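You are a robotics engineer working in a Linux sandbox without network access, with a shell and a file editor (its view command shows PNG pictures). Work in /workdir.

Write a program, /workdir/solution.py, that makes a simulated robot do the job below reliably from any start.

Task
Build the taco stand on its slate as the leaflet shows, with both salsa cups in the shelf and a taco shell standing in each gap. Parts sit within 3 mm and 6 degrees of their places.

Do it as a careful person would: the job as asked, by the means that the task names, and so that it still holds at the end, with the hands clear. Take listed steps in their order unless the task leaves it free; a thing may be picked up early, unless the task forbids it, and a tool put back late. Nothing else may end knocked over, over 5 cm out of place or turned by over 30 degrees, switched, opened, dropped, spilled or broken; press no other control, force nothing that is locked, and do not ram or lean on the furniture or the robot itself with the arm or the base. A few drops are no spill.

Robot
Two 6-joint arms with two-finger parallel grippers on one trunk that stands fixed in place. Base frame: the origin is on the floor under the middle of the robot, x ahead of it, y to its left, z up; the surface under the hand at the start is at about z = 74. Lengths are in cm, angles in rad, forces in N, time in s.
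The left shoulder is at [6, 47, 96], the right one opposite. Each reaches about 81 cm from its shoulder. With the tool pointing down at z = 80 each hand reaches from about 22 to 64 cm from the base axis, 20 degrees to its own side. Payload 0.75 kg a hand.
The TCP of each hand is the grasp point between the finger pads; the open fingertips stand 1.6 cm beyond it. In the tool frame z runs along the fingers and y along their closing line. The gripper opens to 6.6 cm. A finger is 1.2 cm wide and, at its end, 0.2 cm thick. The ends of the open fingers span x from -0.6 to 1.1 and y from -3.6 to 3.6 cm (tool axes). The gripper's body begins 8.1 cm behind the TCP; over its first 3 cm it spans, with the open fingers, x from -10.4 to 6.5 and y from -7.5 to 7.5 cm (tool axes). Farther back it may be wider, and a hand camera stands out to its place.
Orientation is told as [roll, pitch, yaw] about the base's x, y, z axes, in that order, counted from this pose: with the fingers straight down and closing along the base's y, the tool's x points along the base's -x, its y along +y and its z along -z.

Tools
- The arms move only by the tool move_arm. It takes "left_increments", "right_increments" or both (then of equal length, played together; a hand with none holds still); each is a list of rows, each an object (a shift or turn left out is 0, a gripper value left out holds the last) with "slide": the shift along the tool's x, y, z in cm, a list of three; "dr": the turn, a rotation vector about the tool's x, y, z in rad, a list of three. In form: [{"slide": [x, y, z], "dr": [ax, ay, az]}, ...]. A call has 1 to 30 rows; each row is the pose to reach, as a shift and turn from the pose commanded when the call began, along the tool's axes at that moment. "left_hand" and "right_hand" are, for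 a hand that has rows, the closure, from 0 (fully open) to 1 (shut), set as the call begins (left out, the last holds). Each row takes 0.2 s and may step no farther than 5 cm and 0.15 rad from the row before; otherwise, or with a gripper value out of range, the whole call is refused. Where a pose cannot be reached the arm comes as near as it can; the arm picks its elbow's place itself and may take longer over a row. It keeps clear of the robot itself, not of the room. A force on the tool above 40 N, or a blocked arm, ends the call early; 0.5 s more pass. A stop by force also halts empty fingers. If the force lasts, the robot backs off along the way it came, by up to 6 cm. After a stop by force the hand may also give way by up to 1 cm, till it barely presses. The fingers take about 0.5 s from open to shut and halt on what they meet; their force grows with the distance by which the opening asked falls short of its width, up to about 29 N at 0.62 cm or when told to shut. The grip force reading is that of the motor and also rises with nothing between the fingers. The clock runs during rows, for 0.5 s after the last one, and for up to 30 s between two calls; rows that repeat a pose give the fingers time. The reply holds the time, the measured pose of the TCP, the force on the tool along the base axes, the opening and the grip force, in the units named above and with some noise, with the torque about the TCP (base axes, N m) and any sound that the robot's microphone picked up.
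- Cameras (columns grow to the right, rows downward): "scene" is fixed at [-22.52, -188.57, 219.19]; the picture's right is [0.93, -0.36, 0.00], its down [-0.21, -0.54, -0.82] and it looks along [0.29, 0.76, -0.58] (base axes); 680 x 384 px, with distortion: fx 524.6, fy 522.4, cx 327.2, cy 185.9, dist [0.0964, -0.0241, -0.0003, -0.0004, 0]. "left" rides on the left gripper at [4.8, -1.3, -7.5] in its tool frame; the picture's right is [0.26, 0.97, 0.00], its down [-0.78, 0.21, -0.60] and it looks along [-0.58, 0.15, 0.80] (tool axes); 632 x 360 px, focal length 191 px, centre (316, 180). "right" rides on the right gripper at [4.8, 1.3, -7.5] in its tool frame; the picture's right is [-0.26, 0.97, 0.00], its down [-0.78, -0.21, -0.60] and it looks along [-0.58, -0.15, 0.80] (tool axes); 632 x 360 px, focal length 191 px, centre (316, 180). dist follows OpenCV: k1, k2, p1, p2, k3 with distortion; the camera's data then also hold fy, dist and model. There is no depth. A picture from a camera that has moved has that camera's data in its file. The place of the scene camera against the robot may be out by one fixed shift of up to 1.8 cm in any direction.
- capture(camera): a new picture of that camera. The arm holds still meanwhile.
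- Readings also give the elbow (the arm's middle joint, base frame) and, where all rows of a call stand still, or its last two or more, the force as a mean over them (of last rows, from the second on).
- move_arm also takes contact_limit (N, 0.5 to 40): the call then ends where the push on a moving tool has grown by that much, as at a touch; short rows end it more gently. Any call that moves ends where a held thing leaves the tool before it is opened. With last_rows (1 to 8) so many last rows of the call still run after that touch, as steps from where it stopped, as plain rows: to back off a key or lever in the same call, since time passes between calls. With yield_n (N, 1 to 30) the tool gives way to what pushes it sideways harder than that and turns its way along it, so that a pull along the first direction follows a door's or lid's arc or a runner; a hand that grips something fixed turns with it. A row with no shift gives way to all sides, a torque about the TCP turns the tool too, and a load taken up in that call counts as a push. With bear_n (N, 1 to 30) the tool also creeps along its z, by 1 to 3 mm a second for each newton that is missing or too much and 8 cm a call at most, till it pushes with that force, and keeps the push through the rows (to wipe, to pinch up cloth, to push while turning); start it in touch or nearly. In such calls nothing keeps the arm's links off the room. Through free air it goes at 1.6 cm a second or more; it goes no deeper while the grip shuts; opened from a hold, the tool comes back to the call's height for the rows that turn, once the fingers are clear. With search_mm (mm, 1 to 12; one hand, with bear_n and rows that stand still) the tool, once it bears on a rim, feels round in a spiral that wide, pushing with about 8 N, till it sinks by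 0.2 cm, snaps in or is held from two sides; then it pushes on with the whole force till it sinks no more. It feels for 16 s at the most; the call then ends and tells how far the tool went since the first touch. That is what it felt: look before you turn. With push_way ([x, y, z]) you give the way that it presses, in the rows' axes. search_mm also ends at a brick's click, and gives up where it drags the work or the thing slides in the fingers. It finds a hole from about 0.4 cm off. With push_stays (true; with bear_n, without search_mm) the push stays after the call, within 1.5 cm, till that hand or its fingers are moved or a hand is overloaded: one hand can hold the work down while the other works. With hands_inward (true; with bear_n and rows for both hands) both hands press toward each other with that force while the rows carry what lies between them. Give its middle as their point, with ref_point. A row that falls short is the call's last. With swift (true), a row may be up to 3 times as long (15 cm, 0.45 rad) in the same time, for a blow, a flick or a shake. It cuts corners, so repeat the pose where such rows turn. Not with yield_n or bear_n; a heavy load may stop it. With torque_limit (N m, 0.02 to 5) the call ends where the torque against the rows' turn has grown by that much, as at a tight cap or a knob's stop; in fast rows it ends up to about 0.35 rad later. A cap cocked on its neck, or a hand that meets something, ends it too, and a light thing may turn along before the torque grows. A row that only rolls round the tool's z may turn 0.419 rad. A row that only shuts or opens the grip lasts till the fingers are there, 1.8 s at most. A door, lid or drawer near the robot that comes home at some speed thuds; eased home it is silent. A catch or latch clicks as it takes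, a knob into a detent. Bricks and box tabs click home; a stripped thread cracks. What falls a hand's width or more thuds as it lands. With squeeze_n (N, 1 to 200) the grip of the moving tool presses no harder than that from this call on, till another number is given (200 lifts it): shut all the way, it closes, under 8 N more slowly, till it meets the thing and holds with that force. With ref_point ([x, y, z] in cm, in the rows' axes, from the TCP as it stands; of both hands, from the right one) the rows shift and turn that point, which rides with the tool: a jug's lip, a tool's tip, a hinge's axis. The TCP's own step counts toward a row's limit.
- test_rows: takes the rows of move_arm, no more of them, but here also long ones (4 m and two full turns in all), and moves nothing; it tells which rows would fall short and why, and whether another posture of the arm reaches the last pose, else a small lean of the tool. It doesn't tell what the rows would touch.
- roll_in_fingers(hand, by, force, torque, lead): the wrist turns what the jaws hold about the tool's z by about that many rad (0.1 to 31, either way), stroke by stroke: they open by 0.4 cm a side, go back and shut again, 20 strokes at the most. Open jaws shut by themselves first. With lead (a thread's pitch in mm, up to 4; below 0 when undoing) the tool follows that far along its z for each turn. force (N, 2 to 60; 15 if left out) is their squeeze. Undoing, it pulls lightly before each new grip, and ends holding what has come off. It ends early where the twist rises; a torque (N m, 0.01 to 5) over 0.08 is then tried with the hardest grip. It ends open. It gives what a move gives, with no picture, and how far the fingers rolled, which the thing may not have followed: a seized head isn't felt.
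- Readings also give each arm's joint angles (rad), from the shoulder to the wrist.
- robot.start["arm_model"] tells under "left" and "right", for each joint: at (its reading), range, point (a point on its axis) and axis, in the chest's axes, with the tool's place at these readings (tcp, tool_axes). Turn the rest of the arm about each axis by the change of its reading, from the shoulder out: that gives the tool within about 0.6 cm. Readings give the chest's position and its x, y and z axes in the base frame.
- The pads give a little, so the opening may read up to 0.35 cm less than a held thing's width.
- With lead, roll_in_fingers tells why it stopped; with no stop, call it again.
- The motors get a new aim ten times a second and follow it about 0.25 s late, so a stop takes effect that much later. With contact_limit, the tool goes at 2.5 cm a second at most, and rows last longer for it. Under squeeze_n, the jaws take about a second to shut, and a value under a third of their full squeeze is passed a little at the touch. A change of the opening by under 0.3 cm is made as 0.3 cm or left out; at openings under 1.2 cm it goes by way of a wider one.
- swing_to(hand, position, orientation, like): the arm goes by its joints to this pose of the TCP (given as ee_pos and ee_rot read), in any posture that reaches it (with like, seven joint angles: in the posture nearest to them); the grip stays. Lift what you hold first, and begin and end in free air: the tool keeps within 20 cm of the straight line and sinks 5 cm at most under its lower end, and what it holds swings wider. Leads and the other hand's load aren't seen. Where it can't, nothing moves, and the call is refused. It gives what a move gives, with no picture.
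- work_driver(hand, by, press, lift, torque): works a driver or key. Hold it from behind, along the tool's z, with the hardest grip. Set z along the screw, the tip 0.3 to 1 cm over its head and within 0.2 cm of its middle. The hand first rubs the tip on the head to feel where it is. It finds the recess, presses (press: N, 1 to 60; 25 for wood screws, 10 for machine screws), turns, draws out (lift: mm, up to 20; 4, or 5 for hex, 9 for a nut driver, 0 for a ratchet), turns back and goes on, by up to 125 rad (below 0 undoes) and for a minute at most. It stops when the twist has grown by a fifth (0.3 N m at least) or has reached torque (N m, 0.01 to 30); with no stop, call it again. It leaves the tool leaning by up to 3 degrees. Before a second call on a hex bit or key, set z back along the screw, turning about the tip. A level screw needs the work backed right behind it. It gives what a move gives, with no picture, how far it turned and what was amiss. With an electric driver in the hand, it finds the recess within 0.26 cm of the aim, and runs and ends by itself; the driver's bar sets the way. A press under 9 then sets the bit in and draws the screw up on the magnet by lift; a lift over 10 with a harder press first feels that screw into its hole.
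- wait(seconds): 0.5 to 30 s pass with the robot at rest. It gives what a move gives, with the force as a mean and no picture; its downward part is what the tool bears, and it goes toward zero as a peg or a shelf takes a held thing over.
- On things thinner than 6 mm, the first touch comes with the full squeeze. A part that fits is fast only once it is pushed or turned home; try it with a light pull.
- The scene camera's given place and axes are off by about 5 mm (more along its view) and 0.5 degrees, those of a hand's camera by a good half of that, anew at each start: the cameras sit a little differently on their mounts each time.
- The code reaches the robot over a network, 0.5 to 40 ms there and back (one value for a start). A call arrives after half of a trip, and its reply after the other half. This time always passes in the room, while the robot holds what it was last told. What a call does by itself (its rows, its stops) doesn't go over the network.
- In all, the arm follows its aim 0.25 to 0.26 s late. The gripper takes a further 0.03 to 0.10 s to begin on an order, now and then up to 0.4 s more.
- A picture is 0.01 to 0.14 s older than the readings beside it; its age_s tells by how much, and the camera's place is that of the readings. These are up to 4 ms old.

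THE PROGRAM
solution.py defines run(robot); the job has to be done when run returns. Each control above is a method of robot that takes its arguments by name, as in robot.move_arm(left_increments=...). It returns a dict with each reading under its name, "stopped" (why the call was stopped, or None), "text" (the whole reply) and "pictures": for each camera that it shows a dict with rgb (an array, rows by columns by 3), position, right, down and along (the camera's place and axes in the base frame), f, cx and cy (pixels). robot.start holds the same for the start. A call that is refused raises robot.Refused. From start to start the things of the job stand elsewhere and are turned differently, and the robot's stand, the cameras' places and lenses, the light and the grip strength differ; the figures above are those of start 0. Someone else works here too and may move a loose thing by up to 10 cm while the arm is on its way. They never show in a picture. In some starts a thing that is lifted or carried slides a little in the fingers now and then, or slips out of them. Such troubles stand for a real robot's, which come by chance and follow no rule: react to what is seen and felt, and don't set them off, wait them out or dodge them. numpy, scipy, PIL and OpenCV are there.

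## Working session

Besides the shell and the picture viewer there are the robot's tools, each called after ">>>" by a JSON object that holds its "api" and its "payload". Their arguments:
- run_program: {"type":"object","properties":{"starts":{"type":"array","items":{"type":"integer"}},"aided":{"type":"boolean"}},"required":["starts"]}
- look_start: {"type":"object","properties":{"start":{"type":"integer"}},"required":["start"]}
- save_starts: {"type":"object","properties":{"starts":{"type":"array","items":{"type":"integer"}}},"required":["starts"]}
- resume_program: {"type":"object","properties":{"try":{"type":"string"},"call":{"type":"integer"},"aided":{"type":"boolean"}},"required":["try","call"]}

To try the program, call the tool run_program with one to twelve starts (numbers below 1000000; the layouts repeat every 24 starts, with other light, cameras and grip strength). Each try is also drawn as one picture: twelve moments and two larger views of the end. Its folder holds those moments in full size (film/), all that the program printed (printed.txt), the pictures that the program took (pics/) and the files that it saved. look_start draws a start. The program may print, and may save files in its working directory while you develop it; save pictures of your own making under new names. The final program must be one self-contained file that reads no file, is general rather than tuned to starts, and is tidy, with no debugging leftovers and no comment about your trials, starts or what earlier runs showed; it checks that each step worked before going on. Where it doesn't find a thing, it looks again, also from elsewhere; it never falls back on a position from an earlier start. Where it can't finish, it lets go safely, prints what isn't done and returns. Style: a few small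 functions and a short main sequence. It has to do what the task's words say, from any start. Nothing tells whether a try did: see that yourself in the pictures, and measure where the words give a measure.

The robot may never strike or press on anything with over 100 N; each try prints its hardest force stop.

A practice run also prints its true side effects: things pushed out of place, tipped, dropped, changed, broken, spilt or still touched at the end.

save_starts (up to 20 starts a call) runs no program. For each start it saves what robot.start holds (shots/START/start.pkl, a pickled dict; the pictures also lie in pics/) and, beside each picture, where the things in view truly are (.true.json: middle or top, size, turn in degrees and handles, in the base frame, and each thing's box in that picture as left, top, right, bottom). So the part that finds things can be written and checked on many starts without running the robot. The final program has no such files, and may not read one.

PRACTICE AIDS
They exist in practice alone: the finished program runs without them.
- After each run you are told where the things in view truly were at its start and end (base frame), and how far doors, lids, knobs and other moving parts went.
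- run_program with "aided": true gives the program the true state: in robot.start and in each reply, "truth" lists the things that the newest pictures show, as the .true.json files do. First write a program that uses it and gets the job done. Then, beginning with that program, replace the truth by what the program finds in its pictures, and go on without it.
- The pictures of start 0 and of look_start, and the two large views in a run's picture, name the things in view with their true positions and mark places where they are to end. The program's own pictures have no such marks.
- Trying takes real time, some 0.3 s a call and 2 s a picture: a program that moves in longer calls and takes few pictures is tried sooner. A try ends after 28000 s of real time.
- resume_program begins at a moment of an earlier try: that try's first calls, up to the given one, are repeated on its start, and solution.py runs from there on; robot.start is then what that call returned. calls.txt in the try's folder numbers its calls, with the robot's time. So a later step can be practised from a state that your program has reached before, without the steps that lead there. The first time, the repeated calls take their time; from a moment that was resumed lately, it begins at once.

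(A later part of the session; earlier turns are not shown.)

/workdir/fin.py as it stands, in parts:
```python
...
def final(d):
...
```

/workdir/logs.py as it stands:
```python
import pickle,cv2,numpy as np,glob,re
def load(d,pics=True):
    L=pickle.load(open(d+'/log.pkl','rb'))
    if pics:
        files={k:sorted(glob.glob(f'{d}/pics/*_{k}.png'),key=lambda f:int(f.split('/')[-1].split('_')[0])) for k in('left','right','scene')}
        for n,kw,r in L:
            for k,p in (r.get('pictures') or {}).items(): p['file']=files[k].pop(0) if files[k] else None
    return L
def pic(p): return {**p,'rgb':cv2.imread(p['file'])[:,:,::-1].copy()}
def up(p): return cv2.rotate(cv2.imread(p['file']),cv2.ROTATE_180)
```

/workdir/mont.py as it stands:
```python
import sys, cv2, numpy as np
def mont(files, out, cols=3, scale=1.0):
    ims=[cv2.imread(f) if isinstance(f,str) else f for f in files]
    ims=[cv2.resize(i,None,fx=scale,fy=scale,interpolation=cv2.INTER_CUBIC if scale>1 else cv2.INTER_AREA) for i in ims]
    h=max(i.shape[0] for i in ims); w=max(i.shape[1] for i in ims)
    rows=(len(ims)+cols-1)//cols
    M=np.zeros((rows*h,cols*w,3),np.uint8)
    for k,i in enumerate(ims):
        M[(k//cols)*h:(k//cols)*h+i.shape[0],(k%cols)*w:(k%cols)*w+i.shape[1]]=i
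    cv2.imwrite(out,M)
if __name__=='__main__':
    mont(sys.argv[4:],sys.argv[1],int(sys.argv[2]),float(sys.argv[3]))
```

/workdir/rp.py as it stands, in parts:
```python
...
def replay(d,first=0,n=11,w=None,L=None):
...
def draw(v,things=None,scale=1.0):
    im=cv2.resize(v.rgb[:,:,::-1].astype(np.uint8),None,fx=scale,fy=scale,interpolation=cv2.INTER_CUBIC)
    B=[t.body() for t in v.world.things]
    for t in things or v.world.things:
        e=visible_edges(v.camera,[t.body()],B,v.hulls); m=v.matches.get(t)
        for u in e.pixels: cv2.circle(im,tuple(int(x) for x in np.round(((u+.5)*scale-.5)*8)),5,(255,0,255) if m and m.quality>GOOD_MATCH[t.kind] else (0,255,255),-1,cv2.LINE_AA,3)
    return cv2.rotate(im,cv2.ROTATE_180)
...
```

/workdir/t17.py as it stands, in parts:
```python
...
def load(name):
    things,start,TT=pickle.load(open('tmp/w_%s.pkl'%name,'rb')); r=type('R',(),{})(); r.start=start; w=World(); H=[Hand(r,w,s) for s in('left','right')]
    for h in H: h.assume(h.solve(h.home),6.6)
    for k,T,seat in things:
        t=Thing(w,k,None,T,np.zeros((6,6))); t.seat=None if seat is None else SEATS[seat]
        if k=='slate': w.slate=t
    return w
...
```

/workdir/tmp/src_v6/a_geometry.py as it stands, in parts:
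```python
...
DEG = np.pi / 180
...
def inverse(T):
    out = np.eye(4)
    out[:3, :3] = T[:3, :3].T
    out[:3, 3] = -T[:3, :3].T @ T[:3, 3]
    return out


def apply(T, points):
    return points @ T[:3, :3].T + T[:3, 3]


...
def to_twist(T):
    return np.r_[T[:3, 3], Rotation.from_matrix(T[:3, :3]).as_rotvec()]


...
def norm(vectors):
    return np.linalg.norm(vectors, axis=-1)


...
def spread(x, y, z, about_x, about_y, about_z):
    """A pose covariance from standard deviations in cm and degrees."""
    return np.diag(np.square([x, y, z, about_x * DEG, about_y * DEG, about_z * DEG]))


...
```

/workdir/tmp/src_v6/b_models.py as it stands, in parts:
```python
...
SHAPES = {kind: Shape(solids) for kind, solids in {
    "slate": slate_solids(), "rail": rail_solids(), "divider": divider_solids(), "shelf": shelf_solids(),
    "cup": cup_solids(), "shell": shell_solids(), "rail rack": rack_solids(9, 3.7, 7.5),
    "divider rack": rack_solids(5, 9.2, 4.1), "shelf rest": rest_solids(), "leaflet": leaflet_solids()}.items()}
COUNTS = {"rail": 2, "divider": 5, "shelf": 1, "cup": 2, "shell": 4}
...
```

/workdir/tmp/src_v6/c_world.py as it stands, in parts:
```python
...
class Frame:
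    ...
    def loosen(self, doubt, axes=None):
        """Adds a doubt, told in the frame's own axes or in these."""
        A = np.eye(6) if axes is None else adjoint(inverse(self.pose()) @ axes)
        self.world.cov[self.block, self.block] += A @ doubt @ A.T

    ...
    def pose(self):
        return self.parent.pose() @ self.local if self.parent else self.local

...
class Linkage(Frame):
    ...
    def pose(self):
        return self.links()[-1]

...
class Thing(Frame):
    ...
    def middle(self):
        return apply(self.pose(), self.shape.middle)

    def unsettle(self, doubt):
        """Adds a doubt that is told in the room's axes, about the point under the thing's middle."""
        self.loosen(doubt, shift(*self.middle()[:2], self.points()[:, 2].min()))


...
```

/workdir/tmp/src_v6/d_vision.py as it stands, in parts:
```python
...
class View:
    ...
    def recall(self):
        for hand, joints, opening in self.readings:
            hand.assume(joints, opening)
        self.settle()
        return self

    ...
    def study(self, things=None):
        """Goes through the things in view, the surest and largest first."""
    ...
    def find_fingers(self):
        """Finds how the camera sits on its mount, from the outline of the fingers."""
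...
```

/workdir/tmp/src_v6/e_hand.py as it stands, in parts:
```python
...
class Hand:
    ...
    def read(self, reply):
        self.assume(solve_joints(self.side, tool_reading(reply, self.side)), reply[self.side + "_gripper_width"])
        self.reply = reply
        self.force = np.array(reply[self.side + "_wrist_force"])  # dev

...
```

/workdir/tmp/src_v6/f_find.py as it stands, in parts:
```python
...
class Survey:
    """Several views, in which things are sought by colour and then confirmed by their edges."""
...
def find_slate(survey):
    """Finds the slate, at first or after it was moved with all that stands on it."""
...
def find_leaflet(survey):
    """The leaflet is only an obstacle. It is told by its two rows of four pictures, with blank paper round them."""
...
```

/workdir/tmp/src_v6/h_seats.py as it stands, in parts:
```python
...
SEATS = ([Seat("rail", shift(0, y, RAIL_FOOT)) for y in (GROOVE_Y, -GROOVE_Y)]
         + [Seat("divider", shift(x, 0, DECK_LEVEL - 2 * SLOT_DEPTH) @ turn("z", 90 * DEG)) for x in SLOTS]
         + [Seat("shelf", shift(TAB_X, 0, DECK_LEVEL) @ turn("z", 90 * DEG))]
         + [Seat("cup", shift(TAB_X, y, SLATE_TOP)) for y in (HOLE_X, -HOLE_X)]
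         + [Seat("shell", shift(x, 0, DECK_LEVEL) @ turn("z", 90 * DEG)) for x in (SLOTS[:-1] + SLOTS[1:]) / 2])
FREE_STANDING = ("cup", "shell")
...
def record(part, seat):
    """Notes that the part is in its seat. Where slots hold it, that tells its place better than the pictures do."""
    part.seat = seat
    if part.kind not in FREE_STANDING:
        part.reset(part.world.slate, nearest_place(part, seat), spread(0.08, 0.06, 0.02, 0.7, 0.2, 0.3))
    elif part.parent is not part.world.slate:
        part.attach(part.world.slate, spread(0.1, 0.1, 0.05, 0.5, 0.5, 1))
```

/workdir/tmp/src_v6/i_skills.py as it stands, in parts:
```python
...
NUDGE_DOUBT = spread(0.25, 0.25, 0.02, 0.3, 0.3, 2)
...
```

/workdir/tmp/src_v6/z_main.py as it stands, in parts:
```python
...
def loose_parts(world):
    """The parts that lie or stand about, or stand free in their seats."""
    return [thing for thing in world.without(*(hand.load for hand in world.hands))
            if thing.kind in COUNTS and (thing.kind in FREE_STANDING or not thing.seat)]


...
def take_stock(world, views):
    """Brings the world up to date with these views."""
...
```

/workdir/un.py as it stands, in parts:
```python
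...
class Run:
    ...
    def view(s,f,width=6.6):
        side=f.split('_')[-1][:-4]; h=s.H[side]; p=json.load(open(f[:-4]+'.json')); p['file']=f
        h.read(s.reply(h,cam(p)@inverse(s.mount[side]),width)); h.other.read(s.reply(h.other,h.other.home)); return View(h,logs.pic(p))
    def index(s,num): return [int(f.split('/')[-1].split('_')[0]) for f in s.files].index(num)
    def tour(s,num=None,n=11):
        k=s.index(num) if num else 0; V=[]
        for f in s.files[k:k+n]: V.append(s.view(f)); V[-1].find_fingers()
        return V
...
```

```bash
cd /workdir; export OMP_NUM_THREADS=1; ls runs/023_start166/pics | grep png | tail -12; cat runs/023_start166/pics/$(ls runs/023_start166/pics | grep json | tail -1); echo; cat rp.py | head -40; cat ov.py
```

```text
758_left.png
759_right.png
762_left.png
763_right.png
770_left.png
771_right.png
775_left.png
776_right.png
784_left.png
786_left.png
789_right.png
791_right.png
{"position": [43.73, -17.38, 99.42], "right": [-0.4943, 0.8527, 0.1687], "down": [0.482, 0.1074, 0.8695], "along": [0.7234, 0.5111, -0.4641], "f": 191.2, "cx": 316.0, "cy": 180.0, "age_s": 0.026}
"""recorded tours of new runs -> world with views"""
from lib import *
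import logs,glob,pickle,time,sys
from mont import mont
np.set_printoptions(precision=2,suppress=True,linewidth=200)
KIND={'slate base':'slate','slotted rail':'rail','green divider':'divider','red cup shelf':'shelf','salsa cup':'cup','taco shell':'shell'}
def replay(d,first=0,n=11,w=None,L=None):
    L=L or logs.load(d); R=type('R',(),{})(); R.start=L[0][2]
    if w is None: w=World(); [Hand(R,w,s) for s in('left','right')]
    H={h.side:h for h in w.hands}; V=[]; TT={}
    for name,kw,r in L[max(first,1):]:
        if name=='capture':
            V.append(View(H[kw['camera']],logs.pic(r['pictures'][kw['camera']])))
            if first==0: V[-1].find_fingers()
            for t in r.get('truth') or []:
                if t['name'] in KIND: TT[(KIND[t['name']],*t['centre'])]=t
            if len(V)==n: break
        else:
            for h in H.values(): h.read(r)
    return w,V,TT
def draw(v,things=None,scale=1.0):
    im=cv2.resize(v.rgb[:,:,::-1].astype(np.uint8),None,fx=scale,fy=scale,interpolation=cv2.INTER_CUBIC)
    B=[t.body() for t in v.world.things]
    for t in things or v.world.things:
        e=visible_edges(v.camera,[t.body()],B,v.hulls); m=v.matches.get(t)
        for u in e.pixels: cv2.circle(im,tuple(int(x) for x in np.round(((u+.5)*scale-.5)*8)),5,(255,0,255) if m and m.quality>GOOD_MATCH[t.kind] else (0,255,255),-1,cv2.LINE_AA,3)
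    return cv2.rotate(im,cv2.ROTATE_180)
def errors(w,TT):
    out=[]
    for k in TT:
        c=[norm(apply(t.pose(),t.shape.middle)-k[1:]) for t in w.all(k[0])]; out.append((round(min(c,default=99),1),k))
    return sorted(out)[::-1]
if __name__=='__main__':
    for d in sys.argv[1:]:
        w,V,TT=replay(d); t0=time.time(); take_stock(w,V); L=w.all('leaflet')[0]
        print(d,missing(w),[(e,k[0]) for e,k in errors(w,TT)[:2]],'leaflet',L.middle(),'t %.0f'%(time.time()-t0),flush=True)
"""overlay: python ov.py run call [kinds] -> tmp/ov.png"""
import sys,pickle,cv2,numpy as np
from lib import *
import logs
def getview(d,call):
    V=pickle.load(open(f'runs/{d}/views.pkl','rb')); L=logs.load(f'runs/{d}')
    v=min(V,key=lambda v:abs(v[0]-call)); n,kw,r=L[v[0]]
    side=kw['camera']; return v,side,logs.pic(r['pictures'][side])['rgb']
def refit(rgb,cam,things,hulls,it=1):
    things=[[k,T,q] for k,T,q in things]
    for t in things*it:
        others=[(SHAPES[k],T) for k,T,q in things if T is not t[1]]
        def ea(m):
            moved=[(SHAPES[t[0]],m@t[1])]; return visible_edges(cam,moved,moved+others,hulls)
        f=match_edges(rgb.astype(np.float32),cam,t[1],spread(.1,.1,.1,.7,.7,.7),ea)
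        if f: t[1]=t[1]@from_twist(f.twist); t[2]=f.quality
    return things
def hulls_of(v): return [(h,T,0.15) for tool,o in v[3] for h,T in gripper_hulls(tool,o)[:4]]
def draw(rgb,cam,things,hulls,kinds,W=1100,H=700,pad=12):
    bodies=[(SHAPES[k],T) for k,T,q in things]; pts=[]
    for (k,T,q),b in zip(things,bodies):
        if k in kinds: pts.append(visible_edges(cam,[b],bodies,hulls).pixels)
    P=np.concatenate(pts); lo=(P.min(0)-pad).clip(0).astype(int); hi=np.minimum(P.max(0)+pad,PICTURE).astype(int)
    s=min(W/(hi-lo)[0],H/(hi-lo)[1]); crop=rgb[lo[1]:hi[1],lo[0]:hi[0]].astype(np.float32); crop=(255*(crop/np.percentile(crop,99.5)).clip(0,1)**0.7).astype(np.uint8)
    im=cv2.resize(crop[:,:,::-1],None,fx=s,fy=s,interpolation=cv2.INTER_CUBIC)
    for p in P: cv2.circle(im,tuple(((p-lo+.5)*s).astype(int)),1,(255,255,0),-1)
    return cv2.rotate(im,cv2.ROTATE_180)
def sheet(ims,name='tmp/ov.png',cols=2):
    h=max(i.shape[0] for i in ims); w=max(i.shape[1] for i in ims)
    ims=[cv2.copyMakeBorder(i,0,h-i.shape[0],0,w-i.shape[1],cv2.BORDER_CONSTANT) for i in ims]
    while len(ims)%cols: ims.append(ims[0]*0)
    cv2.imwrite(name,np.vstack([np.hstack(ims[k:k+cols]) for k in range(0,len(ims),cols)]))
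if __name__=='__main__':
    ims=[]
    for a in sys.argv[2:]:
        d,call=a.split(':'); v,side,rgb=getview(d,int(call)); hs=hulls_of(v); th=refit(rgb,v[1],v[2],hs,2)
        print(a,side,[(k,q and round(q,2)) for k,T,q in th if k in sys.argv[1].split(',')])
        ims.append(draw(rgb,v[1],th,hs,sys.argv[1].split(','),*((1300,450) if 'rail' in sys.argv[1] else (650,450))))
    sheet(ims,cols=1 if 'rail' in sys.argv[1] else 2)
```

```bash
cd /workdir; export OMP_NUM_THREADS=1; cat > rv.py <<'EOF'
"""the review pictures of an unaided run: estimated offsets of all parts from their seats"""
from un import *
def finished(d,verbose=True):
    R=Run(d); V=R.tour(); take_stock(R.w,V); w=R.w
    w.things=[t for t in w.things if t.kind not in COUNTS]
    for seat in SEATS:
        t=Thing(w,seat.kind,None,w.slate.pose()@seat.local,np.zeros((6,6))); record(t,seat)
    V=[R.view(f) for f in R.files[-4:]]
    for v in V: v.find_fingers()
    for t in loose_parts(w): t.unsettle(NUDGE_DOUBT)
    w.slate.loosen(spread(.2,.2,0,0,0,.5))
    S=Survey(V); S.study()
    for t in w.things:
        if t.seat:
            o=inverse(w.slate.pose())@t.pose(); mid=apply(o,t.shape.middle)-apply(t.seat.local,t.shape.middle)
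            if verbose: print(t.kind,mid,to_twist(inverse(t.seat.local)@o)[3:]/DEG,[v.matches[t] and round(v.matches[t].quality,2) for v in V])
    print('slate',w.slate.middle(),np.degrees(np.arctan2(w.slate.pose()[1,0],w.slate.pose()[0,0])))
    return R,V
if __name__=='__main__':
    for d in sys.argv[1:]:
        print(d); R,V=finished(d)
        ims=[draw(v.recall(),[t for t in R.w.things if t.kind in('cup','shelf')],2) for v in V]
        cv2.imwrite('tmp/ov.png',np.vstack([np.hstack(ims[:2]),np.hstack(ims[2:])])[::1,::1])
EOF
python rv.py 023_start159 023_start164 023_start166
```

```text
023_start159
rail [ 0.04 -0.   -0.01] [ 0.13 -0.04 -0.  ] [np.float64(0.5), np.float64(0.59), np.float64(0.55), np.float64(0.65)]
rail [ 0.01  0.01 -0.01] [-0.01  0.06 -0.04] [np.float64(0.42), np.float64(0.53), np.float64(0.41), np.float64(0.56)]
divider [ 0.03  0.04 -0.  ] [0.16 0.02 0.11] [np.float64(0.65), np.float64(0.56), None, None]
divider [0.03 0.03 0.  ] [ 0.2   0.01 -0.06] [np.float64(0.28), None, np.float64(0.46), None]
divider [-0.    0.03  0.  ] [-0.22  0.    0.08] [np.float64(0.29), None, np.float64(0.42), None]
divider [ 0.09  0.04 -0.  ] [0.9  0.01 0.12] [np.float64(0.39), None, np.float64(0.31), None]
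divider [ 0.07  0.02 -0.  ] [-0.1  -0.02 -0.33] [np.float64(0.42), None, np.float64(0.41), np.float64(0.63)]
shelf [0.02 0.07 0.01] [ 0.45 -0.    0.15] [np.float64(0.62), np.float64(0.71), np.float64(0.63), np.float64(0.58)]
cup [0.02 0.14 0.03] [ 0.17 -0.14  0.35] [None, np.float64(0.47), np.float64(0.64), np.float64(0.62)]
cup [0.01 0.1  0.  ] [0.64 0.   1.23] [np.float64(0.6), np.float64(0.74), np.float64(0.64), np.float64(0.6)]
shell [ 0.21 -0.05  0.06] [ 0.82  0.33 -0.36] [np.float64(0.53), np.float64(0.55), np.float64(0.46), np.float64(0.79)]
shell [0.16 0.04 0.06] [ 0.13  0.8  -0.31] [np.float64(0.47), np.float64(0.58), np.float64(0.42), np.float64(0.73)]
shell [0.08 0.27 0.03] [ 0.68 -0.08  0.75] [np.float64(0.36), np.float64(0.66), np.float64(0.41), np.float64(0.66)]
shell [0.02 0.17 0.05] [-0.18  0.76  0.6 ] [np.float64(0.51), np.float64(0.67), np.float64(0.4), np.float64(0.6)]
slate [44.86 -2.58 74.79] -91.618952587933
023_start164
rail [0.02 0.04 0.  ] [ 0.1  -0.1  -0.13] [np.float64(0.59), np.float64(0.63), np.float64(0.54), np.float64(0.57)]
rail [ 0.    0.03 -0.  ] [ 0.05 -0.04 -0.08] [np.float64(0.36), np.float64(0.56), np.float64(0.39), np.float64(0.53)]
divider [-0.03  0.05  0.  ] [0.08 0.   0.06] [np.float64(0.52), np.float64(0.59), None, None]
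divider [-0.04  0.06  0.  ] [-0.36  0.01 -0.1 ] [np.float64(0.36), None, np.float64(0.29), None]
divider [-0.03  0.04  0.  ] [-0.4  0.   0. ] [np.float64(0.22), None, np.float64(0.39), None]
divider [0.03 0.07 0.  ] [ 0.39  0.01 -0.01] [np.float64(0.42), None, np.float64(0.32), None]
divider [0.06 0.03 0.02] [ 0.5   0.04 -0.13] [np.float64(0.46), None, np.float64(0.34), np.float64(0.61)]
shelf [ 0.02  0.01 -0.  ] [ 0.65 -0.1  -0.88] [np.float64(0.62), np.float64(0.62), np.float64(0.62), np.float64(0.55)]
cup [ 0.15 -0.08  0.03] [ 0.1   0.08 -0.52] [None, np.float64(0.41), np.float64(0.56), np.float64(0.53)]
cup [-0.07  0.01  0.01] [0.55 0.24 0.35] [np.float64(0.6), np.float64(0.56), np.float64(0.65), np.float64(0.62)]
shell [ 0.05 -0.05  0.05] [ 0.4   0.03 -0.18] [np.float64(0.44), np.float64(0.54), np.float64(0.59), np.float64(0.71)]
shell [0.02 0.03 0.05] [ 0.2   0.23 -0.54] [np.float64(0.35), np.float64(0.55), np.float64(0.38), np.float64(0.69)]
shell [-0.   -0.04  0.06] [0.41 0.23 0.36] [np.float64(0.4), np.float64(0.63), np.float64(0.45), np.float64(0.65)]
shell [0.04 0.05 0.05] [-0.33  0.21 -0.02] [np.float64(0.44), np.float64(0.51), np.float64(0.32), np.float64(0.63)]
slate [51.05 -1.99 74.8 ] -90.98613230572856
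023_start166
rail [ 0.06  0.01 -0.  ] [ 0.27 -0.03  0.11] [np.float64(0.55), np.float64(0.55), np.float64(0.5), np.float64(0.5)]
rail [ 0.06 -0.02 -0.  ] [ 0.03 -0.01  0.02] [np.float64(0.44), np.float64(0.52), np.float64(0.37), np.float64(0.51)]
divider [ 0.03 -0.03 -0.  ] [0.11 0.01 0.03] [np.float64(0.59), np.float64(0.54), None, None]
divider [-0.02 -0.01 -0.  ] [-0.08 -0.01 -0.16] [np.float64(0.43), None, np.float64(0.25), None]
divider [ 0.03 -0.02  0.  ] [-0.02 -0.01 -0.38] [np.float64(0.37), None, np.float64(0.42), None]
divider [ 0.08 -0.01  0.  ] [0.43 0.   0.  ] [np.float64(0.53), None, np.float64(0.33), None]
divider [ 0.09 -0.02  0.01] [ 0.33  0.02 -0.1 ] [np.float64(0.51), None, np.float64(0.36), np.float64(0.58)]
shelf [ 0.08 -0.03  0.  ] [ 0.59  0.03 -0.67] [np.float64(0.62), np.float64(0.66), np.float64(0.6), np.float64(0.54)]
cup [ 0.22 -0.07 -0.  ] [ 0.24 -0.14 -0.5 ] [None, np.float64(0.63), np.float64(0.48), np.float64(0.57)]
cup [ 0.   -0.04  0.01] [0.49 0.08 1.26] [np.float64(0.55), np.float64(0.57), np.float64(0.66), np.float64(0.59)]
shell [0.02 0.02 0.05] [ 0.48  0.25 -0.03] [np.float64(0.51), np.float64(0.58), np.float64(0.66), np.float64(0.8)]
shell [ 0.08 -0.12  0.05] [ 0.04  0.14 -0.39] [np.float64(0.48), np.float64(0.58), np.float64(0.38), np.float64(0.76)]
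shell [ 0.07 -0.09  0.07] [0.21 0.02 0.5 ] [np.float64(0.5), np.float64(0.64), np.float64(0.47), np.float64(0.62)]
shell [ 0.06 -0.06  0.05] [-0.08 -0.05 -0.62] [np.float64(0.49), np.float64(0.62), np.float64(0.34), np.float64(0.58)]
slate [56.28  0.7  74.8 ] -98.01612167289422
```

```bash
cd /workdir; export OMP_NUM_THREADS=1; for r in 016 017 018 019 021 022; do echo $r $(ls -d runs/${r}_* | wc -l) $(grep -l REVIEW runs/${r}_*/notes.txt | wc -l); done; cat logs.py; grep -h "SET cup\|REVIEW" runs/022_start154/notes.txt runs/022_start146/notes.txt; grep -n "PLAN cup" -A42 runs/022_start146/notes.txt | cut -c1-220 | head -60
```

```text
016 1 0
017 1 0
018 12 11
019 12 7
021 0 0
022 12 8
import pickle,cv2,numpy as np,glob,re
def load(d,pics=True):
    L=pickle.load(open(d+'/log.pkl','rb'))
    if pics:
        files={k:sorted(glob.glob(f'{d}/pics/*_{k}.png'),key=lambda f:int(f.split('/')[-1].split('_')[0])) for k in('left','right','scene')}
        for n,kw,r in L:
            for k,p in (r.get('pictures') or {}).items(): p['file']=files[k].pop(0) if files[k] else None
    return L
def pic(p): return {**p,'rgb':cv2.imread(p['file'])[:,:,::-1].copy()}
def up(p): return cv2.rotate(cv2.imread(p['file']),cv2.ROTATE_180)
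[406 706s] SET cup [0.07 0.01 0. ] [-0.11 0.11 -0.12] TRUE [0.17 0.12 -0.04] err [-0.09 -0.11 0.04] tilt 0
[450 771s] SET cup [-0.08 0.06 0.03] [0.08 -0.26 -0.13] TRUE [-0.29 0.07 -0.04] err [0.2 -0.02 0.07] tilt 0
[710 1242s] REVIEW true/est r0.08/0.08 r0.12/0.09 d0.14/0.13 d0.11/0.13 d0.11/0.13 d0.20/0.13 d0.01/0.05 s0.19/0.08 c0.21/0.09 c0.31/0.17 s0.06/0.13 s0.11/0.11 s0.21/0.09 s0.08/0.14
[554 1003s] SET cup [-0.02 0. 0.02] [-0.34 -0.41 -0.29] TRUE [0.02 0. -0.04] err [-0.06 0.02 0.06] tilt 0
[589 1059s] SET cup [0.01 0.02 0.03] [-0.06 -0.16 0.9 ] TRUE [0.02 0.04 -0.04] err [-0.01 -0.02 0.07] tilt 0
[809 1434s] REVIEW true/est r0.09/0.06 r0.13/0.05 d0.06/0.05 d0.08/0.07 d0.07/0.04 d0.08/0.04 d0.10/0.04 s0.11/0.06 c0.05/0.08 c0.06/0.06 s0.02/0.12 s0.13/0.09 s0.19/0.12 s0.18/0.16
217:[514 946s] PLAN cup [43.52 -34.84 76.61] right 0.2 tilt 29 w 4.2 right 0.9 tilt 29 w 4.2
218-[517 956s] look | r she0.67/229 she0.46/26 cup0.44/68 cup0.65/248
219-[520 959s] look | r she0.66/255 cup0.65/220 cup0.49/54
220-[522 965s] shut cup right off [0.08 -0.05 0.16] [0.15 -0.01 -0.05] width 4.05 F [1.4 0. 0. ]
221-[524 968s] look | r cup0.52/306
222-[528 977s] look | l she0.64/133 sla0.57/51 div0.67/82 div0.53/84 cup0.73/16 div0.46/67 | r sla0.46/157 rai0.44/53 rai0.49/58 she0.62/66 div0.34/52 div0.50/122 div0.49/89 div0.59/85 div0.73/75 cup0.47/340
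223-[528 977s] off [-0.01 -0. 7.38] [0.23 0.48 -0.34] TRUE [-0.04 0.08 7.36] err [0.06 -0.09 0.02] tilt 0
224-[531 980s] look | l she0.60/106 sla0.55/50 div0.66/81 div0.51/84 cup0.57/26 div0.47/66 | r sla0.51/141 rai0.52/61 rai0.49/44 she0.61/64 div0.33/92 div0.50/110 div0.54/96 div0.58/86 div0.73/45 cup0.46/344
225-[531 980s] off [-0.05 0.05 4.11] [-0.18 0.01 0.01] TRUE [-0.04 0.08 4.06] err [-0.01 -0.01 0.05] tilt 0
226-[532 982s] press [0. 0. 2.88] w 0.00 [0.05 0.02 2.97] [0.13 -0.06 -0.3 ] F [1.3 1. 1.2]
227-[533 983s] press [-0.02 -0.01 2.08] w 0.00 [0.12 0.01 2.26] [0.1 -0.19 -0.54] F [1. 0.9 1.7]
228-[534 984s] press [-0.08 -0.01 1.58] w 0.00 [-0.17 -0.18 1.26] [-0.45 0.2 -0.27] F [-5.3 -2.1 0.3]
229-[535 985s] press [0. 0.08 0.61] w 0.00 [-0.05 -0.01 0.6 ] [-0.32 0.15 -0.01] F [-6.4 -2.8 0.9]
230-[536 986s] press [0.03 0.08 0.3 ] w 0.00 [-0.04 0.07 0.31] [-0.03 0.15 0.07] F [0.6 -1.3 0.5]
231-[539 987s] look | l she0.64/88 sla0.60/43 div0.61/80 div0.52/84 cup0.64/22 div0.45/62 | r sla0.42/90 rai0.47/26 rai0.52/91 she0.60/107 div0.38/127 div0.51/126 div0.53/106 cup0.48/344
232-[539 987s] off [-0.07 0.14 0.3 ] [-0.04 0.31 -0.02] TRUE [-0.03 0.22 0.26] err [-0.02 -0.08 0.04] tilt 0
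233-[540 989s] centre [0.07 -0.14 -0. ] -> [-0.05 0.05 0.28] [-0.13 0.49 -0.08]
234-[541 990s] centre [0.05 -0.05 -0. ] -> [-0.02 0.05 0.29] [-0.13 0.49 -0.08]
235-[542 992s] centre [0.02 -0.05 -0. ] -> [-0.02 -0.02 0.3 ] [-0.29 0.71 -0.33]
236-[544 992s] look | l she0.61/93 sla0.58/44 div0.60/81 div0.52/82 cup0.63/25 div0.48/62 | r sla0.41/89 rai0.53/85 rai0.48/26 she0.60/106 div0.39/129 div0.55/135 div0.57/111 cup0.47/341
237-[544 992s] off [-0.05 -0.04 0.3 ] [-0.26 0.8 -0.21] TRUE [0.02 0. 0.26] err [-0.04 -0.03 0.04] tilt 0
238-[545 993s] centre [0.05 0.04 -0. ] -> [-0.04 -0. 0.34] [-0.13 0.72 -0.21]
239-[546 995s] centre [0.04 0. -0.12] -> [0.11 -0.08 0.17] [-0.3 0.43 -0.63]
240-[547 996s] centre [-0.11 0.08 0. ] -> [0.02 -0.05 0.2 ] [-0.3 0.43 -0.63]
241-[548 997s] centre [-0.02 0.05 0. ] -> [0.02 -0.06 0.22] [-0.3 0.43 -0.63]
242-[549 999s] centre [-0.02 0.06 -0. ] -> [0.06 -0.01 0.25] [-0.15 0.25 -0.52]
243-[550 1000s] centre [-0.06 0.01 -0. ] -> [-0.05 -0.04 0.24] [-0.29 0.42 -0.4 ]
244-[554 1003s] look | l she0.65/98 sla0.61/43 div0.63/81 div0.52/82 cup0.68/46 div0.47/61 | r sla0.47/146 rai0.53/108 rai0.42/45 she0.54/161 div0.34/104 div0.51/139 div0.53/96 div0.57/84 div0.72/18 cup0.60/233
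245-[554 1003s] SET cup [-0.02 0. 0.02] [-0.34 -0.41 -0.29] TRUE [0.02 0. -0.04] err [-0.06 0.02 0.06] tilt 0
246-[556 1010s] DONE cup
247:[556 1010s] PLAN cup [31.38 -30.74 76.6 ] right 0.0 tilt 0 w 4.2 right 0.8 tilt 0 w 4.2
248-[559 1019s] look | r she0.57/154 cup0.60/124
249-[562 1022s] look | r she0.57/134 cup0.61/102
250-[564 1028s] shut cup right off [-0.04 0.03 -0.08] [0.03 -0.2 -0.17] width 4.08 F [-0.4 -1.4 0.4]
251-[566 1031s] look | r cup0.46/127
252-[570 1041s] look | l sla0.45/116 rai0.44/81 rai0.55/125 she0.67/125 div0.57/63 div0.60/63 div0.53/45 div0.63/61 div0.63/47 cup0.69/24 | r sla0.59/141 rai0.54/50 rai0.47/63 she0.55/282 div0.50/48 div0.54/32 div0.62/37
253-[570 1041s] off [-0.15 -0.21 7.22] [-1.32 0.84 0.6 ] TRUE [0.05 -0.16 7.16] err [-0.16 0. 0.06] tilt 1
254-[573 1044s] look | l sla0.50/152 rai0.46/81 rai0.54/120 she0.62/99 div0.60/62 div0.57/63 div0.64/62 div0.53/45 div0.64/48 cup0.59/16 cup0.63/24 | r sla0.64/142 rai0.63/49 rai0.46/70 she0.57/325 div0.54/52 div0.64/38 
255-[573 1044s] off [0.09 -0.04 4.06] [0.22 0. 0.4 ] TRUE [0.23 -0.03 3.96] err [-0.13 -0.02 0.1 ] tilt 1
256-[574 1046s] press [0. 0. 2.84] w 0.00 [-0.06 0.03 2.91] [0.15 0.04 0.02] F [0.5 0.1 1.2]
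257-[575 1048s] press [0.03 -0.02 2.03] w 0.00 [0.03 0.01 2.08] [0.16 0.05 -0.16] F [0.3 0.2 1.6]
258-[576 1049s] press [0.01 -0.02 1.43] w 0.00 [0.04 -0.03 1.53] [0.08 -0.01 -0.18] F [1.7 1.3 0.9]
259-[577 1050s] press [-0.01 -0.01 0.88] w 0.00 [0.08 -0.07 0.97] [0.08 -0. -0.19] F [0.8 1.1 1.4]
260-[578 1051s] press [-0.05 0.03 0.32] w 0.00 [-0.01 0.02 0.4 ] [0.08 0.01 -0.09] F [1.2 0.8 0.5]
261-[581 1052s] look | l sla0.50/144 rai0.46/79 rai0.52/115 she0.62/73 div0.57/62 div0.60/61 div0.52/46 div0.63/62 div0.63/47 cup0.59/38 | r sla0.65/146 rai0.56/58 rai0.49/70 she0.50/338 div0.54/54 div0.60/49 div0.70/40 
262-[581 1052s] off [0.02 0.08 0.33] [0.78 -0.48 0.45] TRUE [0.02 0.04 0.26] err [-0.02 0. 0.07] tilt 1
263-[582 1054s] centre [-0.02 -0.08 -0.11] -> [0.06 -0.01 0.3 ] [0.6 -0.62 0.44]
264-[583 1055s] centre [-0.06 0.01 -0. ] -> [0.05 0.02 0.32] [0.61 -0.62 0.44]
265-[585 1055s] look | l sla0.51/149 rai0.46/79 rai0.52/114 she0.64/70 div0.59/61 div0.57/62 div0.52/46 div0.64/61 div0.64/47 cup0.60/38 | r sla0.66/147 rai0.57/56 rai0.48/67 she0.52/346 div0.49/54 div0.61/49 div0.70/41 
266-[585 1055s] off [0.03 0.01 0.28] [0.54 -0.41 0.74] TRUE [0.03 -0.06 0.16] err [-0.02 0.04 0.13] tilt 1
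267-[589 1059s] look | l sla0.51/145 rai0.46/85 rai0.52/114 she0.67/88 div0.60/63 div0.58/63 div0.62/61 div0.52/45 div0.64/47 cup0.49/16 cup0.68/58 | r sla0.63/153 rai0.52/72 rai0.46/66 she0.54/313 div0.47/101 div0.61/52
268-[589 1059s] SET cup [0.01 0.02 0.03] [-0.06 -0.16 0.9 ] TRUE [0.02 0.04 -0.04] err [-0.01 -0.02 0.07] tilt 0
269-[591 1065s] DONE cup
270-[591 1065s] PLAN shell [33.03 -47.14 77.02] right 0.2 tilt 30 w 0.2 right 1.7 tilt 30 w 0.2
271-[594 1075s] look | r she0.41/18 she0.63/240
272-[597 1079s] look | r she0.58/245 she0.60/151
273-[599 1084s] shut shell right off [0.09 0.03 0.07] [-0.17 0.31 -0. ] width 0.15 F [-0.8 -0.2 0.1]
274-[601 1086s] look | r she0.74/183
275-[606 1102s] look | l sla0.48/57 rai0.42/33 rai0.54/16 div0.58/42 div0.59/157 she0.58/188 | r sla0.46/102 rai0.47/116 rai0.52/81 she0.58/186 div0.36/52 div0.28/90 div0.46/127 div0.59/127 she0.64/104 cup0.59/24 cup0.54
276-[606 1102s] off [0.18 -0.21 4.32] [-0. -1.18 -0.6 ] TRUE [0.18 -0.14 4.22] err [-0.06 -0.07 0.11] tilt 1grep: runs/016_*/notes.txt: No such file or directory
grep: runs/017_*/notes.txt: No such file or directory
ls: cannot access 'runs/021_*': No such file or directory
grep: runs/021_*/notes.txt: No such file or directory
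```

```bash
cd /workdir; export OMP_NUM_THREADS=1; cat > cmp.py <<'EOF'
"""per cup / shell: estimate at release, estimate of the review, truth"""
from rp import *
import fin,re,lib
def review_world(d,L):
    notes=open(d+'/notes.txt').read().split('\n'); last=int([n for n in notes if 'REVIEW' in n][-1].split()[0][1:])
    w,V,TT=replay(d,L=L); S=Survey(V); find_slate(S); find_leaflet(S)
    caps=[k for k in range(last+1) if L[k][0]=='capture'][-4:]
    E,P=fin.final(d)
    for seat in SEATS:
        t=Thing(w,seat.kind,None,w.slate.pose()@seat.local,np.zeros((6,6))); record(t,seat)
    w.slate.loosen(spread(.3,.3,0,0,0,.7))
    w,V,TT=replay(d,caps[0]-1,4,w,L)
    for v in V: v.recall().find_fingers()
    for t in loose_parts(w): t.unsettle(NUDGE_DOUBT)
    return w,V,E
def offsets(w):
    return np.array([apply(inverse(w.slate.pose()),t.middle())-apply(s.local,t.shape.middle) for s in SEATS for t in w.things if t.seat is s])
def at_release(d):
    notes=open(d+'/notes.txt').read().split('\n'); V=pickle.load(open(d+'/views.pkl','rb')); out=np.full((14,3),np.nan)
    for n in notes:
        if ' SET ' in n and n.split()[3] in FREE_STANDING:
            call=int(n.split()[0][1:]); v=[v for v in V if v[0]==call][0]; kind=n.split()[3]
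            P=[T for k,T,q in v[2] if k=='slate'][0]
            for k,T,q in v[2]:
                if k==kind:
                    m=apply(inverse(P)@T,SHAPES[kind].middle)
                    for i,s in enumerate(SEATS):
                        e=m-apply(s.local,SHAPES[kind].middle)
                        if s.kind==kind and norm(e)<1 and (np.isnan(out[i,0]) or abs(norm(e[:2])-norm(np.array(re.search(r'\[([^\]]*)\] \[',n[n.index('SET'):]).group(1).split(),float)[:2]))<.0): out[i]=e
    return out
if __name__=='__main__':
    rows=[]
    for d in sys.argv[2:]:
        if 'REVIEW' not in open(d+'/notes.txt').read(): continue
        L=logs.load(d); w,V,E=review_world(d,L); pickle.dump((w,V,E,at_release(d)),open('tmp/rw_%s.pkl'%d.split('/')[-1],'wb'))
        S=Survey(V); S.study(); R=offsets(w); A=at_release(d); rows.append((d,E,R,A))
        print(d[5:],*('%s T%s R%s S%s'%(SEATS[i].kind[0],E[i,:2],R[i,:2],A[i,:2]) for i in (8,9)),flush=True)
    pickle.dump(rows,open(sys.argv[1],'wb'))
EOF
sed -i 's/R=type(.R.,(),{})(); R.start=L\[0\]\[2\]/R=types.SimpleNamespace(start=L[0][2])/; s/^import logs,glob/import types,logs,glob/' rp.py
(python cmp.py tmp/cmp1.pkl runs/018_* > tmp/cmp1.txt 2>&1 &  python cmp.py tmp/cmp2.pkl runs/019_* runs/022_* > tmp/cmp2.txt 2>&1; wait); cat tmp/cmp1.txt tmp/cmp2.txt
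```

```text
018_start102 c T[-0.10  0.08] R[-0.04  0.06] S[-0.02  0.05] c T[-0.06 -0.00] R[-0.04  0.05] S[-0.01  0.00]
018_start104 c T[ 0.03  0.18] R[ 0.06  0.07] S[-0.06  0.08] c T[-0.06  0.05] R[-0.06 -0.02] S[-0.00 -0.04]
018_start109 c T[-0.08 -0.02] R[ 0.02 -0.02] S[-0.04  0.01] c T[-0.09  0.20] R[ 0.00  0.12] S[ 0.01  0.12]
018_start121 c T[-0.14 -0.02] R[ 0.02  0.03] S[-0.03  0.03] c T[-0.23  0.22] R[-0.05  0.21] S[-0.13  0.18]
018_start90 c T[ 0.07 -0.05] R[ 0.05 -0.04] S[ 0.03 -0.04] c T[-0.16  0.09] R[-0.12  0.07] S[-0.11  0.11]
018_start91 c T[ 0.07  0.02] R[ 0.04 -0.06] S[ 0.04  0.00] c T[-0.01  0.02] R[ 0.05 -0.05] S[ 0.01 -0.07]
018_start93 c T[ 0.11 -0.20] R[ 0.05 -0.19] S[ 0.03 -0.06] c T[ 0.05 -0.03] R[-0.02 -0.06] S[-0.03 -0.07]
018_start94 c T[ 0.29 -0.21] R[ 0.23 -0.10] S[ 0.21 -0.16] c T[-0.04 -0.02] R[-0.08  0.05] S[-0.11  0.04]
018_start95 c T[ 0.09 -0.03] R[ 0.16  0.02] S[ 0.04 -0.19] c T[-0.01 -0.09] R[ 0.06 -0.03] S[ 0.02 -0.01]
018_start96 c T[-0.19  0.14] R[-0.04  0.09] S[-0.01  0.05] c T[-0.07  0.11] R[ 0.00  0.07] S[ 0.04  0.04]
018_start97 c T[ 0.04  0.01] R[ 0.14 -0.03] S[ 0.04 -0.05] c T[-0.12  0.05] R[-0.04  0.05] S[-0.06  0.03]
019_start123 c T[-0.04  0.00] R[ 0.02 -0.04] S[-0.02 -0.07] c T[-0.08  0.07] R[-0.01  0.09] S[-0.04  0.03]
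019_start124 c T[ 0.03 -0.07] R[ 0.08 -0.02] S[ 0.02  0.01] c T[-0.02 -0.03] R[-0.04  0.03] S[-0.01  0.02]
019_start125 c T[-0.11  0.01] R[-0.06  0.02] S[-0.03 -0.04] c T[-0.09  0.15] R[-0.03  0.17] S[ 0.02  0.14]
019_start127 c T[ 0.07 -0.17] R[ 0.06 -0.10] S[ 0.06 -0.09] c T[-0.07 -0.03] R[-0.09  0.03] S[ 0.03  0.00]
019_start129 c T[ 0.14 -0.05] R[ 0.11  0.05] S[ 0.06 -0.02] c T[-0.04  0.03] R[-0.05  0.04] S[-0.09 -0.01]
019_start130 c T[ 0.03 -0.19] R[ 0.03 -0.09] S[-0.02 -0.08] c T[-0.12  0.05] R[-0.11  0.05] S[-0.02  0.00]
019_start133 c T[-0.00  0.10] R[ 0.02  0.05] S[ 0.03 -0.01] c T[-0.08  0.10] R[-0.06  0.08] S[-0.04  0.02]
022_start126 c T[ 0.06 -0.17] R[ 0.12 -0.17] S[ 0.07 -0.14] c T[-0.08  0.12] R[-0.02  0.07] S[-0.02 -0.01]
022_start128 c T[-0.04  0.04] R[ 0.02  0.08] S[ 0.01 -0.00] c T[ 0.04 -0.06] R[ 0.04 -0.02] S[ 0.06 -0.04]
022_start131 c T[ 0.18 -0.07] R[ 0.11  0.00] S[ 0.04 -0.09] c T[-0.08 -0.03] R[-0.07  0.03] S[ 0.00 -0.01]
022_start146 c T[ 0.02  0.01] R[ 0.01  0.06] S[-0.04 -0.01] c T[-0.02 -0.03] R[ 0.02  0.04] S[-0.00 -0.02]
022_start147 c T[ 0.05 -0.01] R[ 0.09  0.02] S[ 0.04 -0.00] c T[-0.08  0.08] R[ 0.05  0.10] S[-0.00  0.09]
022_start149 c T[-0.01 -0.00] R[-0.01  0.02] S[-0.06 -0.00] c T[-0.19 -0.06] R[-0.10  0.01] S[-0.04  0.03]
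022_start152 c T[-0.04  0.04] R[-0.01  0.00] S[ 0.01 -0.03] c T[-0.07  0.03] R[-0.00  0.05] S[-0.01 -0.01]
022_start154 c T[-0.15 -0.11] R[-0.07 -0.06] S[-0.06 -0.04] c T[-0.24 -0.07] R[-0.11 -0.08] S[-0.11 -0.02]
```

```bash
cd /workdir; export OMP_NUM_THREADS=1; for d in runs/018_* runs/019_* runs/022_*; do echo "== $d"; grep -v "look |" $d/notes.txt | grep -B1 "SET cup\|SET shelf" | grep -v '^--' | cut -c1-130 | sed 's/TRUE.*//' | awk '{ $1="";$2=""; printf "%s |", $0; if ($0 ~ /SET/) printf "\n"}' | sed 's/centre \[[^]]*\] -> //; s/^.*SET shelf/shelf/' ; done 2>&1 | head -150
```

```text
== runs/018_start102
shelf [0.01 0.02 0.04] [-0.22 0.17 -0.18] |
  off [-0.01 0.01 0.22] [0.2 0.16 -0.05] |  SET cup [-0.01 0.03 -0. ] [-0.37 -0.15 0.01] |
  off [0. 0.01 0.21] [0.24 -0.68 0.2 ] |  SET cup [-0.01 0.01 -0.01] [0.05 -0.15 0.26] |
== runs/018_start104
shelf [0.04 0.02 0.04] [-0.22 0.38 -0.18] |
  [-0.04 0.03 0.27] [0.55 -1. -0.24] |  SET cup [-0.08 -0.04 0.02] [0.18 -0.22 -0.16] |
  [0. 0.03 0.3 ] [0.92 0.5 -0.11] |  SET cup [0.01 -0.01 -0.01] [0.38 0.2 -0.07] |
== runs/018_start109
shelf [-0.12 -0.05 -0.03] [-0.48 0.24 0.1 ] |
  off [0.05 -0.01 0.2 ] [-0.75 -1.07 -0.24] |  SET cup [-0.02 -0. 0. ] [-0.28 -0.19 -0.18] |
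  off [0.02 -0.03 0.27] [-0.67 0.47 0.19] |  SET cup [-0.13 0.02 0.01] [-0.13 0.24 0.12] |
== runs/018_start121
shelf [0.08 0.02 0.02] [0.14 -0.09 -0.65] |
  [0.02 -0.01 0.21] [-0.19 1.21 0.1 ] |  SET cup [0.03 0.01 -0.01] [-0.07 0.28 0.2 ] |
  [-0.04 -0.05 0.29] [1.07 0.34 -0.39] |  SET cup [-0.09 -0.19 0.01] [0.31 -0.08 -0.27] |
  off [0.01 0.02 0.21] [1.08 -0.29 -0.46] |  SET cup [-0. -0.12 0.01] [0.37 -0.11 -0.49] |
== runs/018_start90
shelf [-0.05 -0.05 0.05] [-0.44 0.02 0.04] |
  [-0.03 -0.04 0.14] [-0.47 -1.01 -0.07] |  SET cup [-0.04 -0.04 0. ] [0.11 -0.04 -0.01] |
  [0.09 -0.01 0.28] [-0.5 0.64 0.11] |  SET cup [0.16 0.04 0.01] [-0.11 -0.34 0.12] |
== runs/018_start91
shelf [-0.07 0.03 -0.02] [-0.27 -0.16 -0.05] |
  off [-0.01 -0.04 0.2 ] [-0.87 1.45 -0.01] |  SET cup [-0.01 -0.03 -0.01] [0. 0.31 -0.01] |
  [-0. -0.02 0.27] [0.14 0.14 0.18] |  SET cup [-0.03 0.04 -0.01] [-0.41 -0.17 0.3 ] |
== runs/018_start93
shelf [0.06 -0.06 0.06] [0.17 -0.33 0.02] |
  off [0.01 -0.02 0.15] [0.18 0.33 0.48] |  SET cup [0.03 -0.05 -0. ] [0. -0.02 0.44] |
  [0. -0.02 0.21] [-1.21 1.19 0.21] |  SET cup [0.06 0.06 0.02] [-0.19 -0.12 0.29] |
== runs/018_start94
shelf [0.07 0.01 -0. ] [0.13 0.09 0.03] |
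  [0.05 0. 0.24] [-0.48 -0.78 0.5 ] |  SET cup [-0.15 0.23 -0.01] [0.31 0.11 0.58] |
  off [0.03 0. 0.24] [-0.28 -0.76 -0.34] |  SET cup [-0.17 0.2 -0.01] [0.17 0.02 -0.35] |
  [0.02 0.01 0.26] [0.24 -1.1 -0.11] |  SET cup [-0.09 -0.08 0.03] [0.25 -0.13 -0.2 ] |
== runs/018_start95
shelf [-0.05 -0.08 -0.02] [-0.3 0.11 -0.01] |
  [-0.02 0.03 0.24] [-1.32 2.07 0.21] |  SET cup [0.13 0.13 -0.02] [-0.36 0.5 0.26] |
  [-0.04 0.03 0.26] [0.03 -0.42 0.19] |  SET cup [-0.08 0.03 -0. ] [-0.14 -0.23 0.26] |
  [-0.03 -0.02 0.23] [0.01 -0.46 1.25] |  SET cup [-0.02 -0.01 0. ] [-0.23 -0.26 1.29] |
== runs/018_start96
shelf [-0.02 -0.01 -0.02] [0.23 -0.16 0.36] |
  [-0.03 0.04 0.22] [0.36 -0.07 -0. ] |  SET cup [0.04 0.02 -0. ] [0.04 0.4 0.03] |
  off [0.03 0.01 0.21] [-0.42 -0.36 -0.24] |  SET cup [0.01 0.04 0. ] [-0.32 -0.2 -0.33] |
== runs/018_start97
shelf [-0.04 0.06 0.03] [-0.45 0.24 -0.08] |
  off [-0.03 -0.01 0.26] [0.82 -0.56 0.14] |  SET cup [0.03 0.07 0. ] [0.08 -0.2 0.16] |
  off [0.02 0.04 0.31] [0.98 0.32 0.18] |  SET cup [0.04 -0.03 0.01] [0.53 0.01 0.1 ] |
== runs/018_start99
== runs/019_start122
== runs/019_start123
shelf [0.05 0.06 -0.01] [0.17 0.05 0.03] |
  off [-0.01 -0.03 0.3 ] [0.33 -0.07 -0.08] |  SET cup [-0.03 -0.05 0. ] [0.24 0.22 -0.15] |
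  [0.04 0.01 0.3 ] [0.29 -0.19 0.31] |  SET cup [0.04 0.07 0.02] [0.34 -0.28 0.32] |
== runs/019_start124
shelf [-0.03 -0.06 0. ] [-0.29 -0.13 0.15] |
  [0.03 0.03 0.18] [-0.11 -0.16 -0.37] |  SET cup [0.02 0.01 0.01] [-0.2 -0.19 -0.52] |
  off [-0.03 0. 0.18] [0.42 0.16 0.16] |  SET cup [-0.03 0.02 0.02] [0.22 -0.06 0.13] |
== runs/019_start125
shelf [0.06 -0.11 0.01] [-0.03 -0.08 0.35] |
  off [0.02 -0.04 0.29] [0.33 -0.33 -0.26] |  SET cup [0.06 -0.03 0.03] [0.03 -0.45 -0.43] |
  [0.01 -0.05 0.3 ] [0.04 -1.11 0.03] |  SET cup [0.12 -0.07 0.02] [0.08 -0.38 0.07] |
== runs/019_start126
== runs/019_start127
shelf [-0.01 -0.02 -0.03] [0.38 0.23 0.17] |
  off [-0. -0.03 0.2 ] [-0.09 -0.21 0.21] |  SET cup [0.09 -0.02 0.01] [0.4 0.38 0.13] |
  off [0.01 0.02 0.32] [0.23 0.14 -0.66] |  SET cup [0.02 0.01 0.02] [0.08 0.2 -0.58] |
== runs/019_start128
shelf [-0.05 -0.07 0.03] [0.01 0.14 -0.15] |
  off [-0.02 0.04 0.28] [0.61 0.07 -0.26] |  SET cup [0.01 0.08 0.01] [0.2 -0.1 -0.2] |
  [0.02 0.01 0.23] [-0.06 0.74 0.03] |  SET cup [0.05 -0.04 0.02] [-0.25 0.06 -0.08] |
== runs/019_start129
shelf [0. -0.03 -0.03] [-0.36 -0.11 0.25] |
  [0.01 -0.04 0.25] [0.69 -0.79 0.64] |  SET cup [-0.01 -0.05 -0. ] [0.28 -0.08 0.6 ] |
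  [0.04 -0.03 0.32] [0.61 -0.49 -0.6 ] |  SET cup [0.09 -0.01 0.03] [0.16 -0.01 -0.51] |
== runs/019_start130
shelf [-0.05 -0.03 -0.03] [-0.18 -0.36 -0.23] |
  [0.03 -0. 0.32] [0.26 -0.47 0.94] |  SET cup [0.08 0.01 -0.02] [-0.33 0.16 0.91] |
  [0.01 0.03 0.31] [-0.02 -1.62 -0.15] |  SET cup [-0.01 0.01 0.03] [0.2 -0.37 -0.18] |
== runs/019_start131
== runs/019_start132
== runs/019_start133
shelf [-0.02 -0.02 0.04] [-0.37 0.34 -0.05] |
  off [0.02 0.02 0.16] [0.47 -0.31 0.62] |  SET cup [0.02 0.03 0.02] [-0.01 -0.07 0.68] |
  off [0.03 0.03 0.29] [0.19 0.02 0.3 ] |  SET cup [-0.02 0.05 0.02] [0.13 0.04 0.42] |
== runs/022_start122
shelf [-0.05 -0.05 -0.02] [-0.26 -0.25 0.22] |
  [0.02 0.04 0.27] [0.56 -0.04 0. ] |  SET cup [0.04 0.02 0.02] [-0.22 -0.43 -0.08] |
== runs/022_start126
shelf [-0.01 0.05 0.04] [0.3 -0.1 -0.37] |
  off [0.01 0.02 0.26] [-1.2 0.2 -0.17] |  SET cup [-0.02 0.15 0.02] [-0.21 0.12 -0.08] |
  off [0.01 0.02 0.29] [0.18 0.97 -0.59] |  SET cup [-0.01 0.02 0.06] [0.37 -0.16 -0.66] |
== runs/022_start128
shelf [0.06 -0.05 0.04] [0.08 -0.12 -0.15] |
  off [-0.03 -0. 0.3 ] [0.56 0. 0.65] |  SET cup [0.01 0.02 0.02] [0.22 -0.17 0.54] |
  [0.02 -0.01 0.28] [-1.1 -1.73 -0.17] |  SET cup [-0.06 -0.04 0.03] [-0.31 -0.18 -0.22] |
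== runs/022_start131
shelf [0.07 -0.07 -0.03] [0.3 -0.04 0.75] |
  off [0.02 -0.04 0.26] [-0.24 -0.16 0.23] |  SET cup [0.06 0.06 -0.01] [-0.38 0.12 0.15] |
  [0.02 -0.02 0.21] [-0.38 -0.55 0.22] |  SET cup [0.01 -0. 0.02] [0.25 -0.21 0.07] |
== runs/022_start132
shelf [0.05 0.05 0.01] [0.04 0.04 0.16] |
  [-0.05 -0.02 0.25] [-0.27 0.51 -0.11] |  SET cup [-0.01 -0.04 0.02] [0.18 -0.12 -0.09] |
  off [0. 0.01 0.27] [0.46 -0.29 0.37] |  SET cup [0.09 0.05 0.03] [-0.02 -0. 0.45] |
== runs/022_start146
shelf [-0.01 0.01 -0.02] [-0.22 -0.09 0.07] |
  [-0.05 -0.04 0.24] [-0.29 0.42 -0.4 ] |  SET cup [-0.02 0. 0.02] [-0.34 -0.41 -0.29] |
  off [0.03 0.01 0.28] [0.54 -0.41 0.74] |  SET cup [0.01 0.02 0.03] [-0.06 -0.16 0.9 ] |
== runs/022_start147
shelf [0.12 0.05 -0.03] [0.4 -0.14 -0.01] |
  off [0.02 0.02 0.24] [0.69 0.16 0.01] |  SET cup [0.03 0.02 -0. ] [0.45 0.21 0.04] |
  [-0.04 0.03 0.2 ] [0.08 0.81 0.02] |  SET cup [-0.02 -0.08 0.01] [-0.12 -0.14 0.17] |
== runs/022_start149
shelf [0.09 0. 0.03] [0.33 0.13 0.08] |
  off [0.02 0.01 0.25] [-0.46 0.39 0.23] |  SET cup [0.05 -0.01 0.03] [0.26 0.12 0.34] |
  off [0.04 0.02 0.21] [0.05 -1.45 0.1 ] |  SET cup [-0. 0.05 0.02] [0.22 -0.32 0.1 ] |
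== runs/022_start151
shelf [0.03 0.03 0.02] [0.23 0.23 -0.03] |
  [0.04 0.01 0.3 ] [-0.81 -0.32 0.5 ] |  SET cup [0.05 -0. 0. ] [-0.47 0.04 0.47] |
  [-0.03 -0.03 0.21] [-0.08 -0.58 -0.42] |  SET cup [-0.05 -0.1 0.02] [-0.04 -0.03 -0.48] |
== runs/022_start152
shelf [0.03 0.01 0.04] [0.15 -0.23 -0.04] |
  [0.01 0.03 0.2 ] [0.02 -0.43 0.05] |  SET cup [-0. 0.03 0.02] [-0. 0.02 0.02] |
  off [0.01 0.03 0.26] [0.28 -0.9 -0.5 ] |  SET cup [0.01 0.01 0.02] [-0.04 -0.23 -0.59] |
== runs/022_start154
shelf [0.06 0.01 0.02] [0.25 0.28 0.03] |
  [0. 0.05 0.24] [1.3 0.3 -0.21] |  SET cup [0.07 0.01 0. ] [-0.11 0.11 -0.12] |
  [-0.01 0.04 0.3 ] [0.41 -2.55 -0.02] |  SET cup [-0.08 0.06 0.03] [0.08 -0.26 -0.13] |
== runs/022_start155
```

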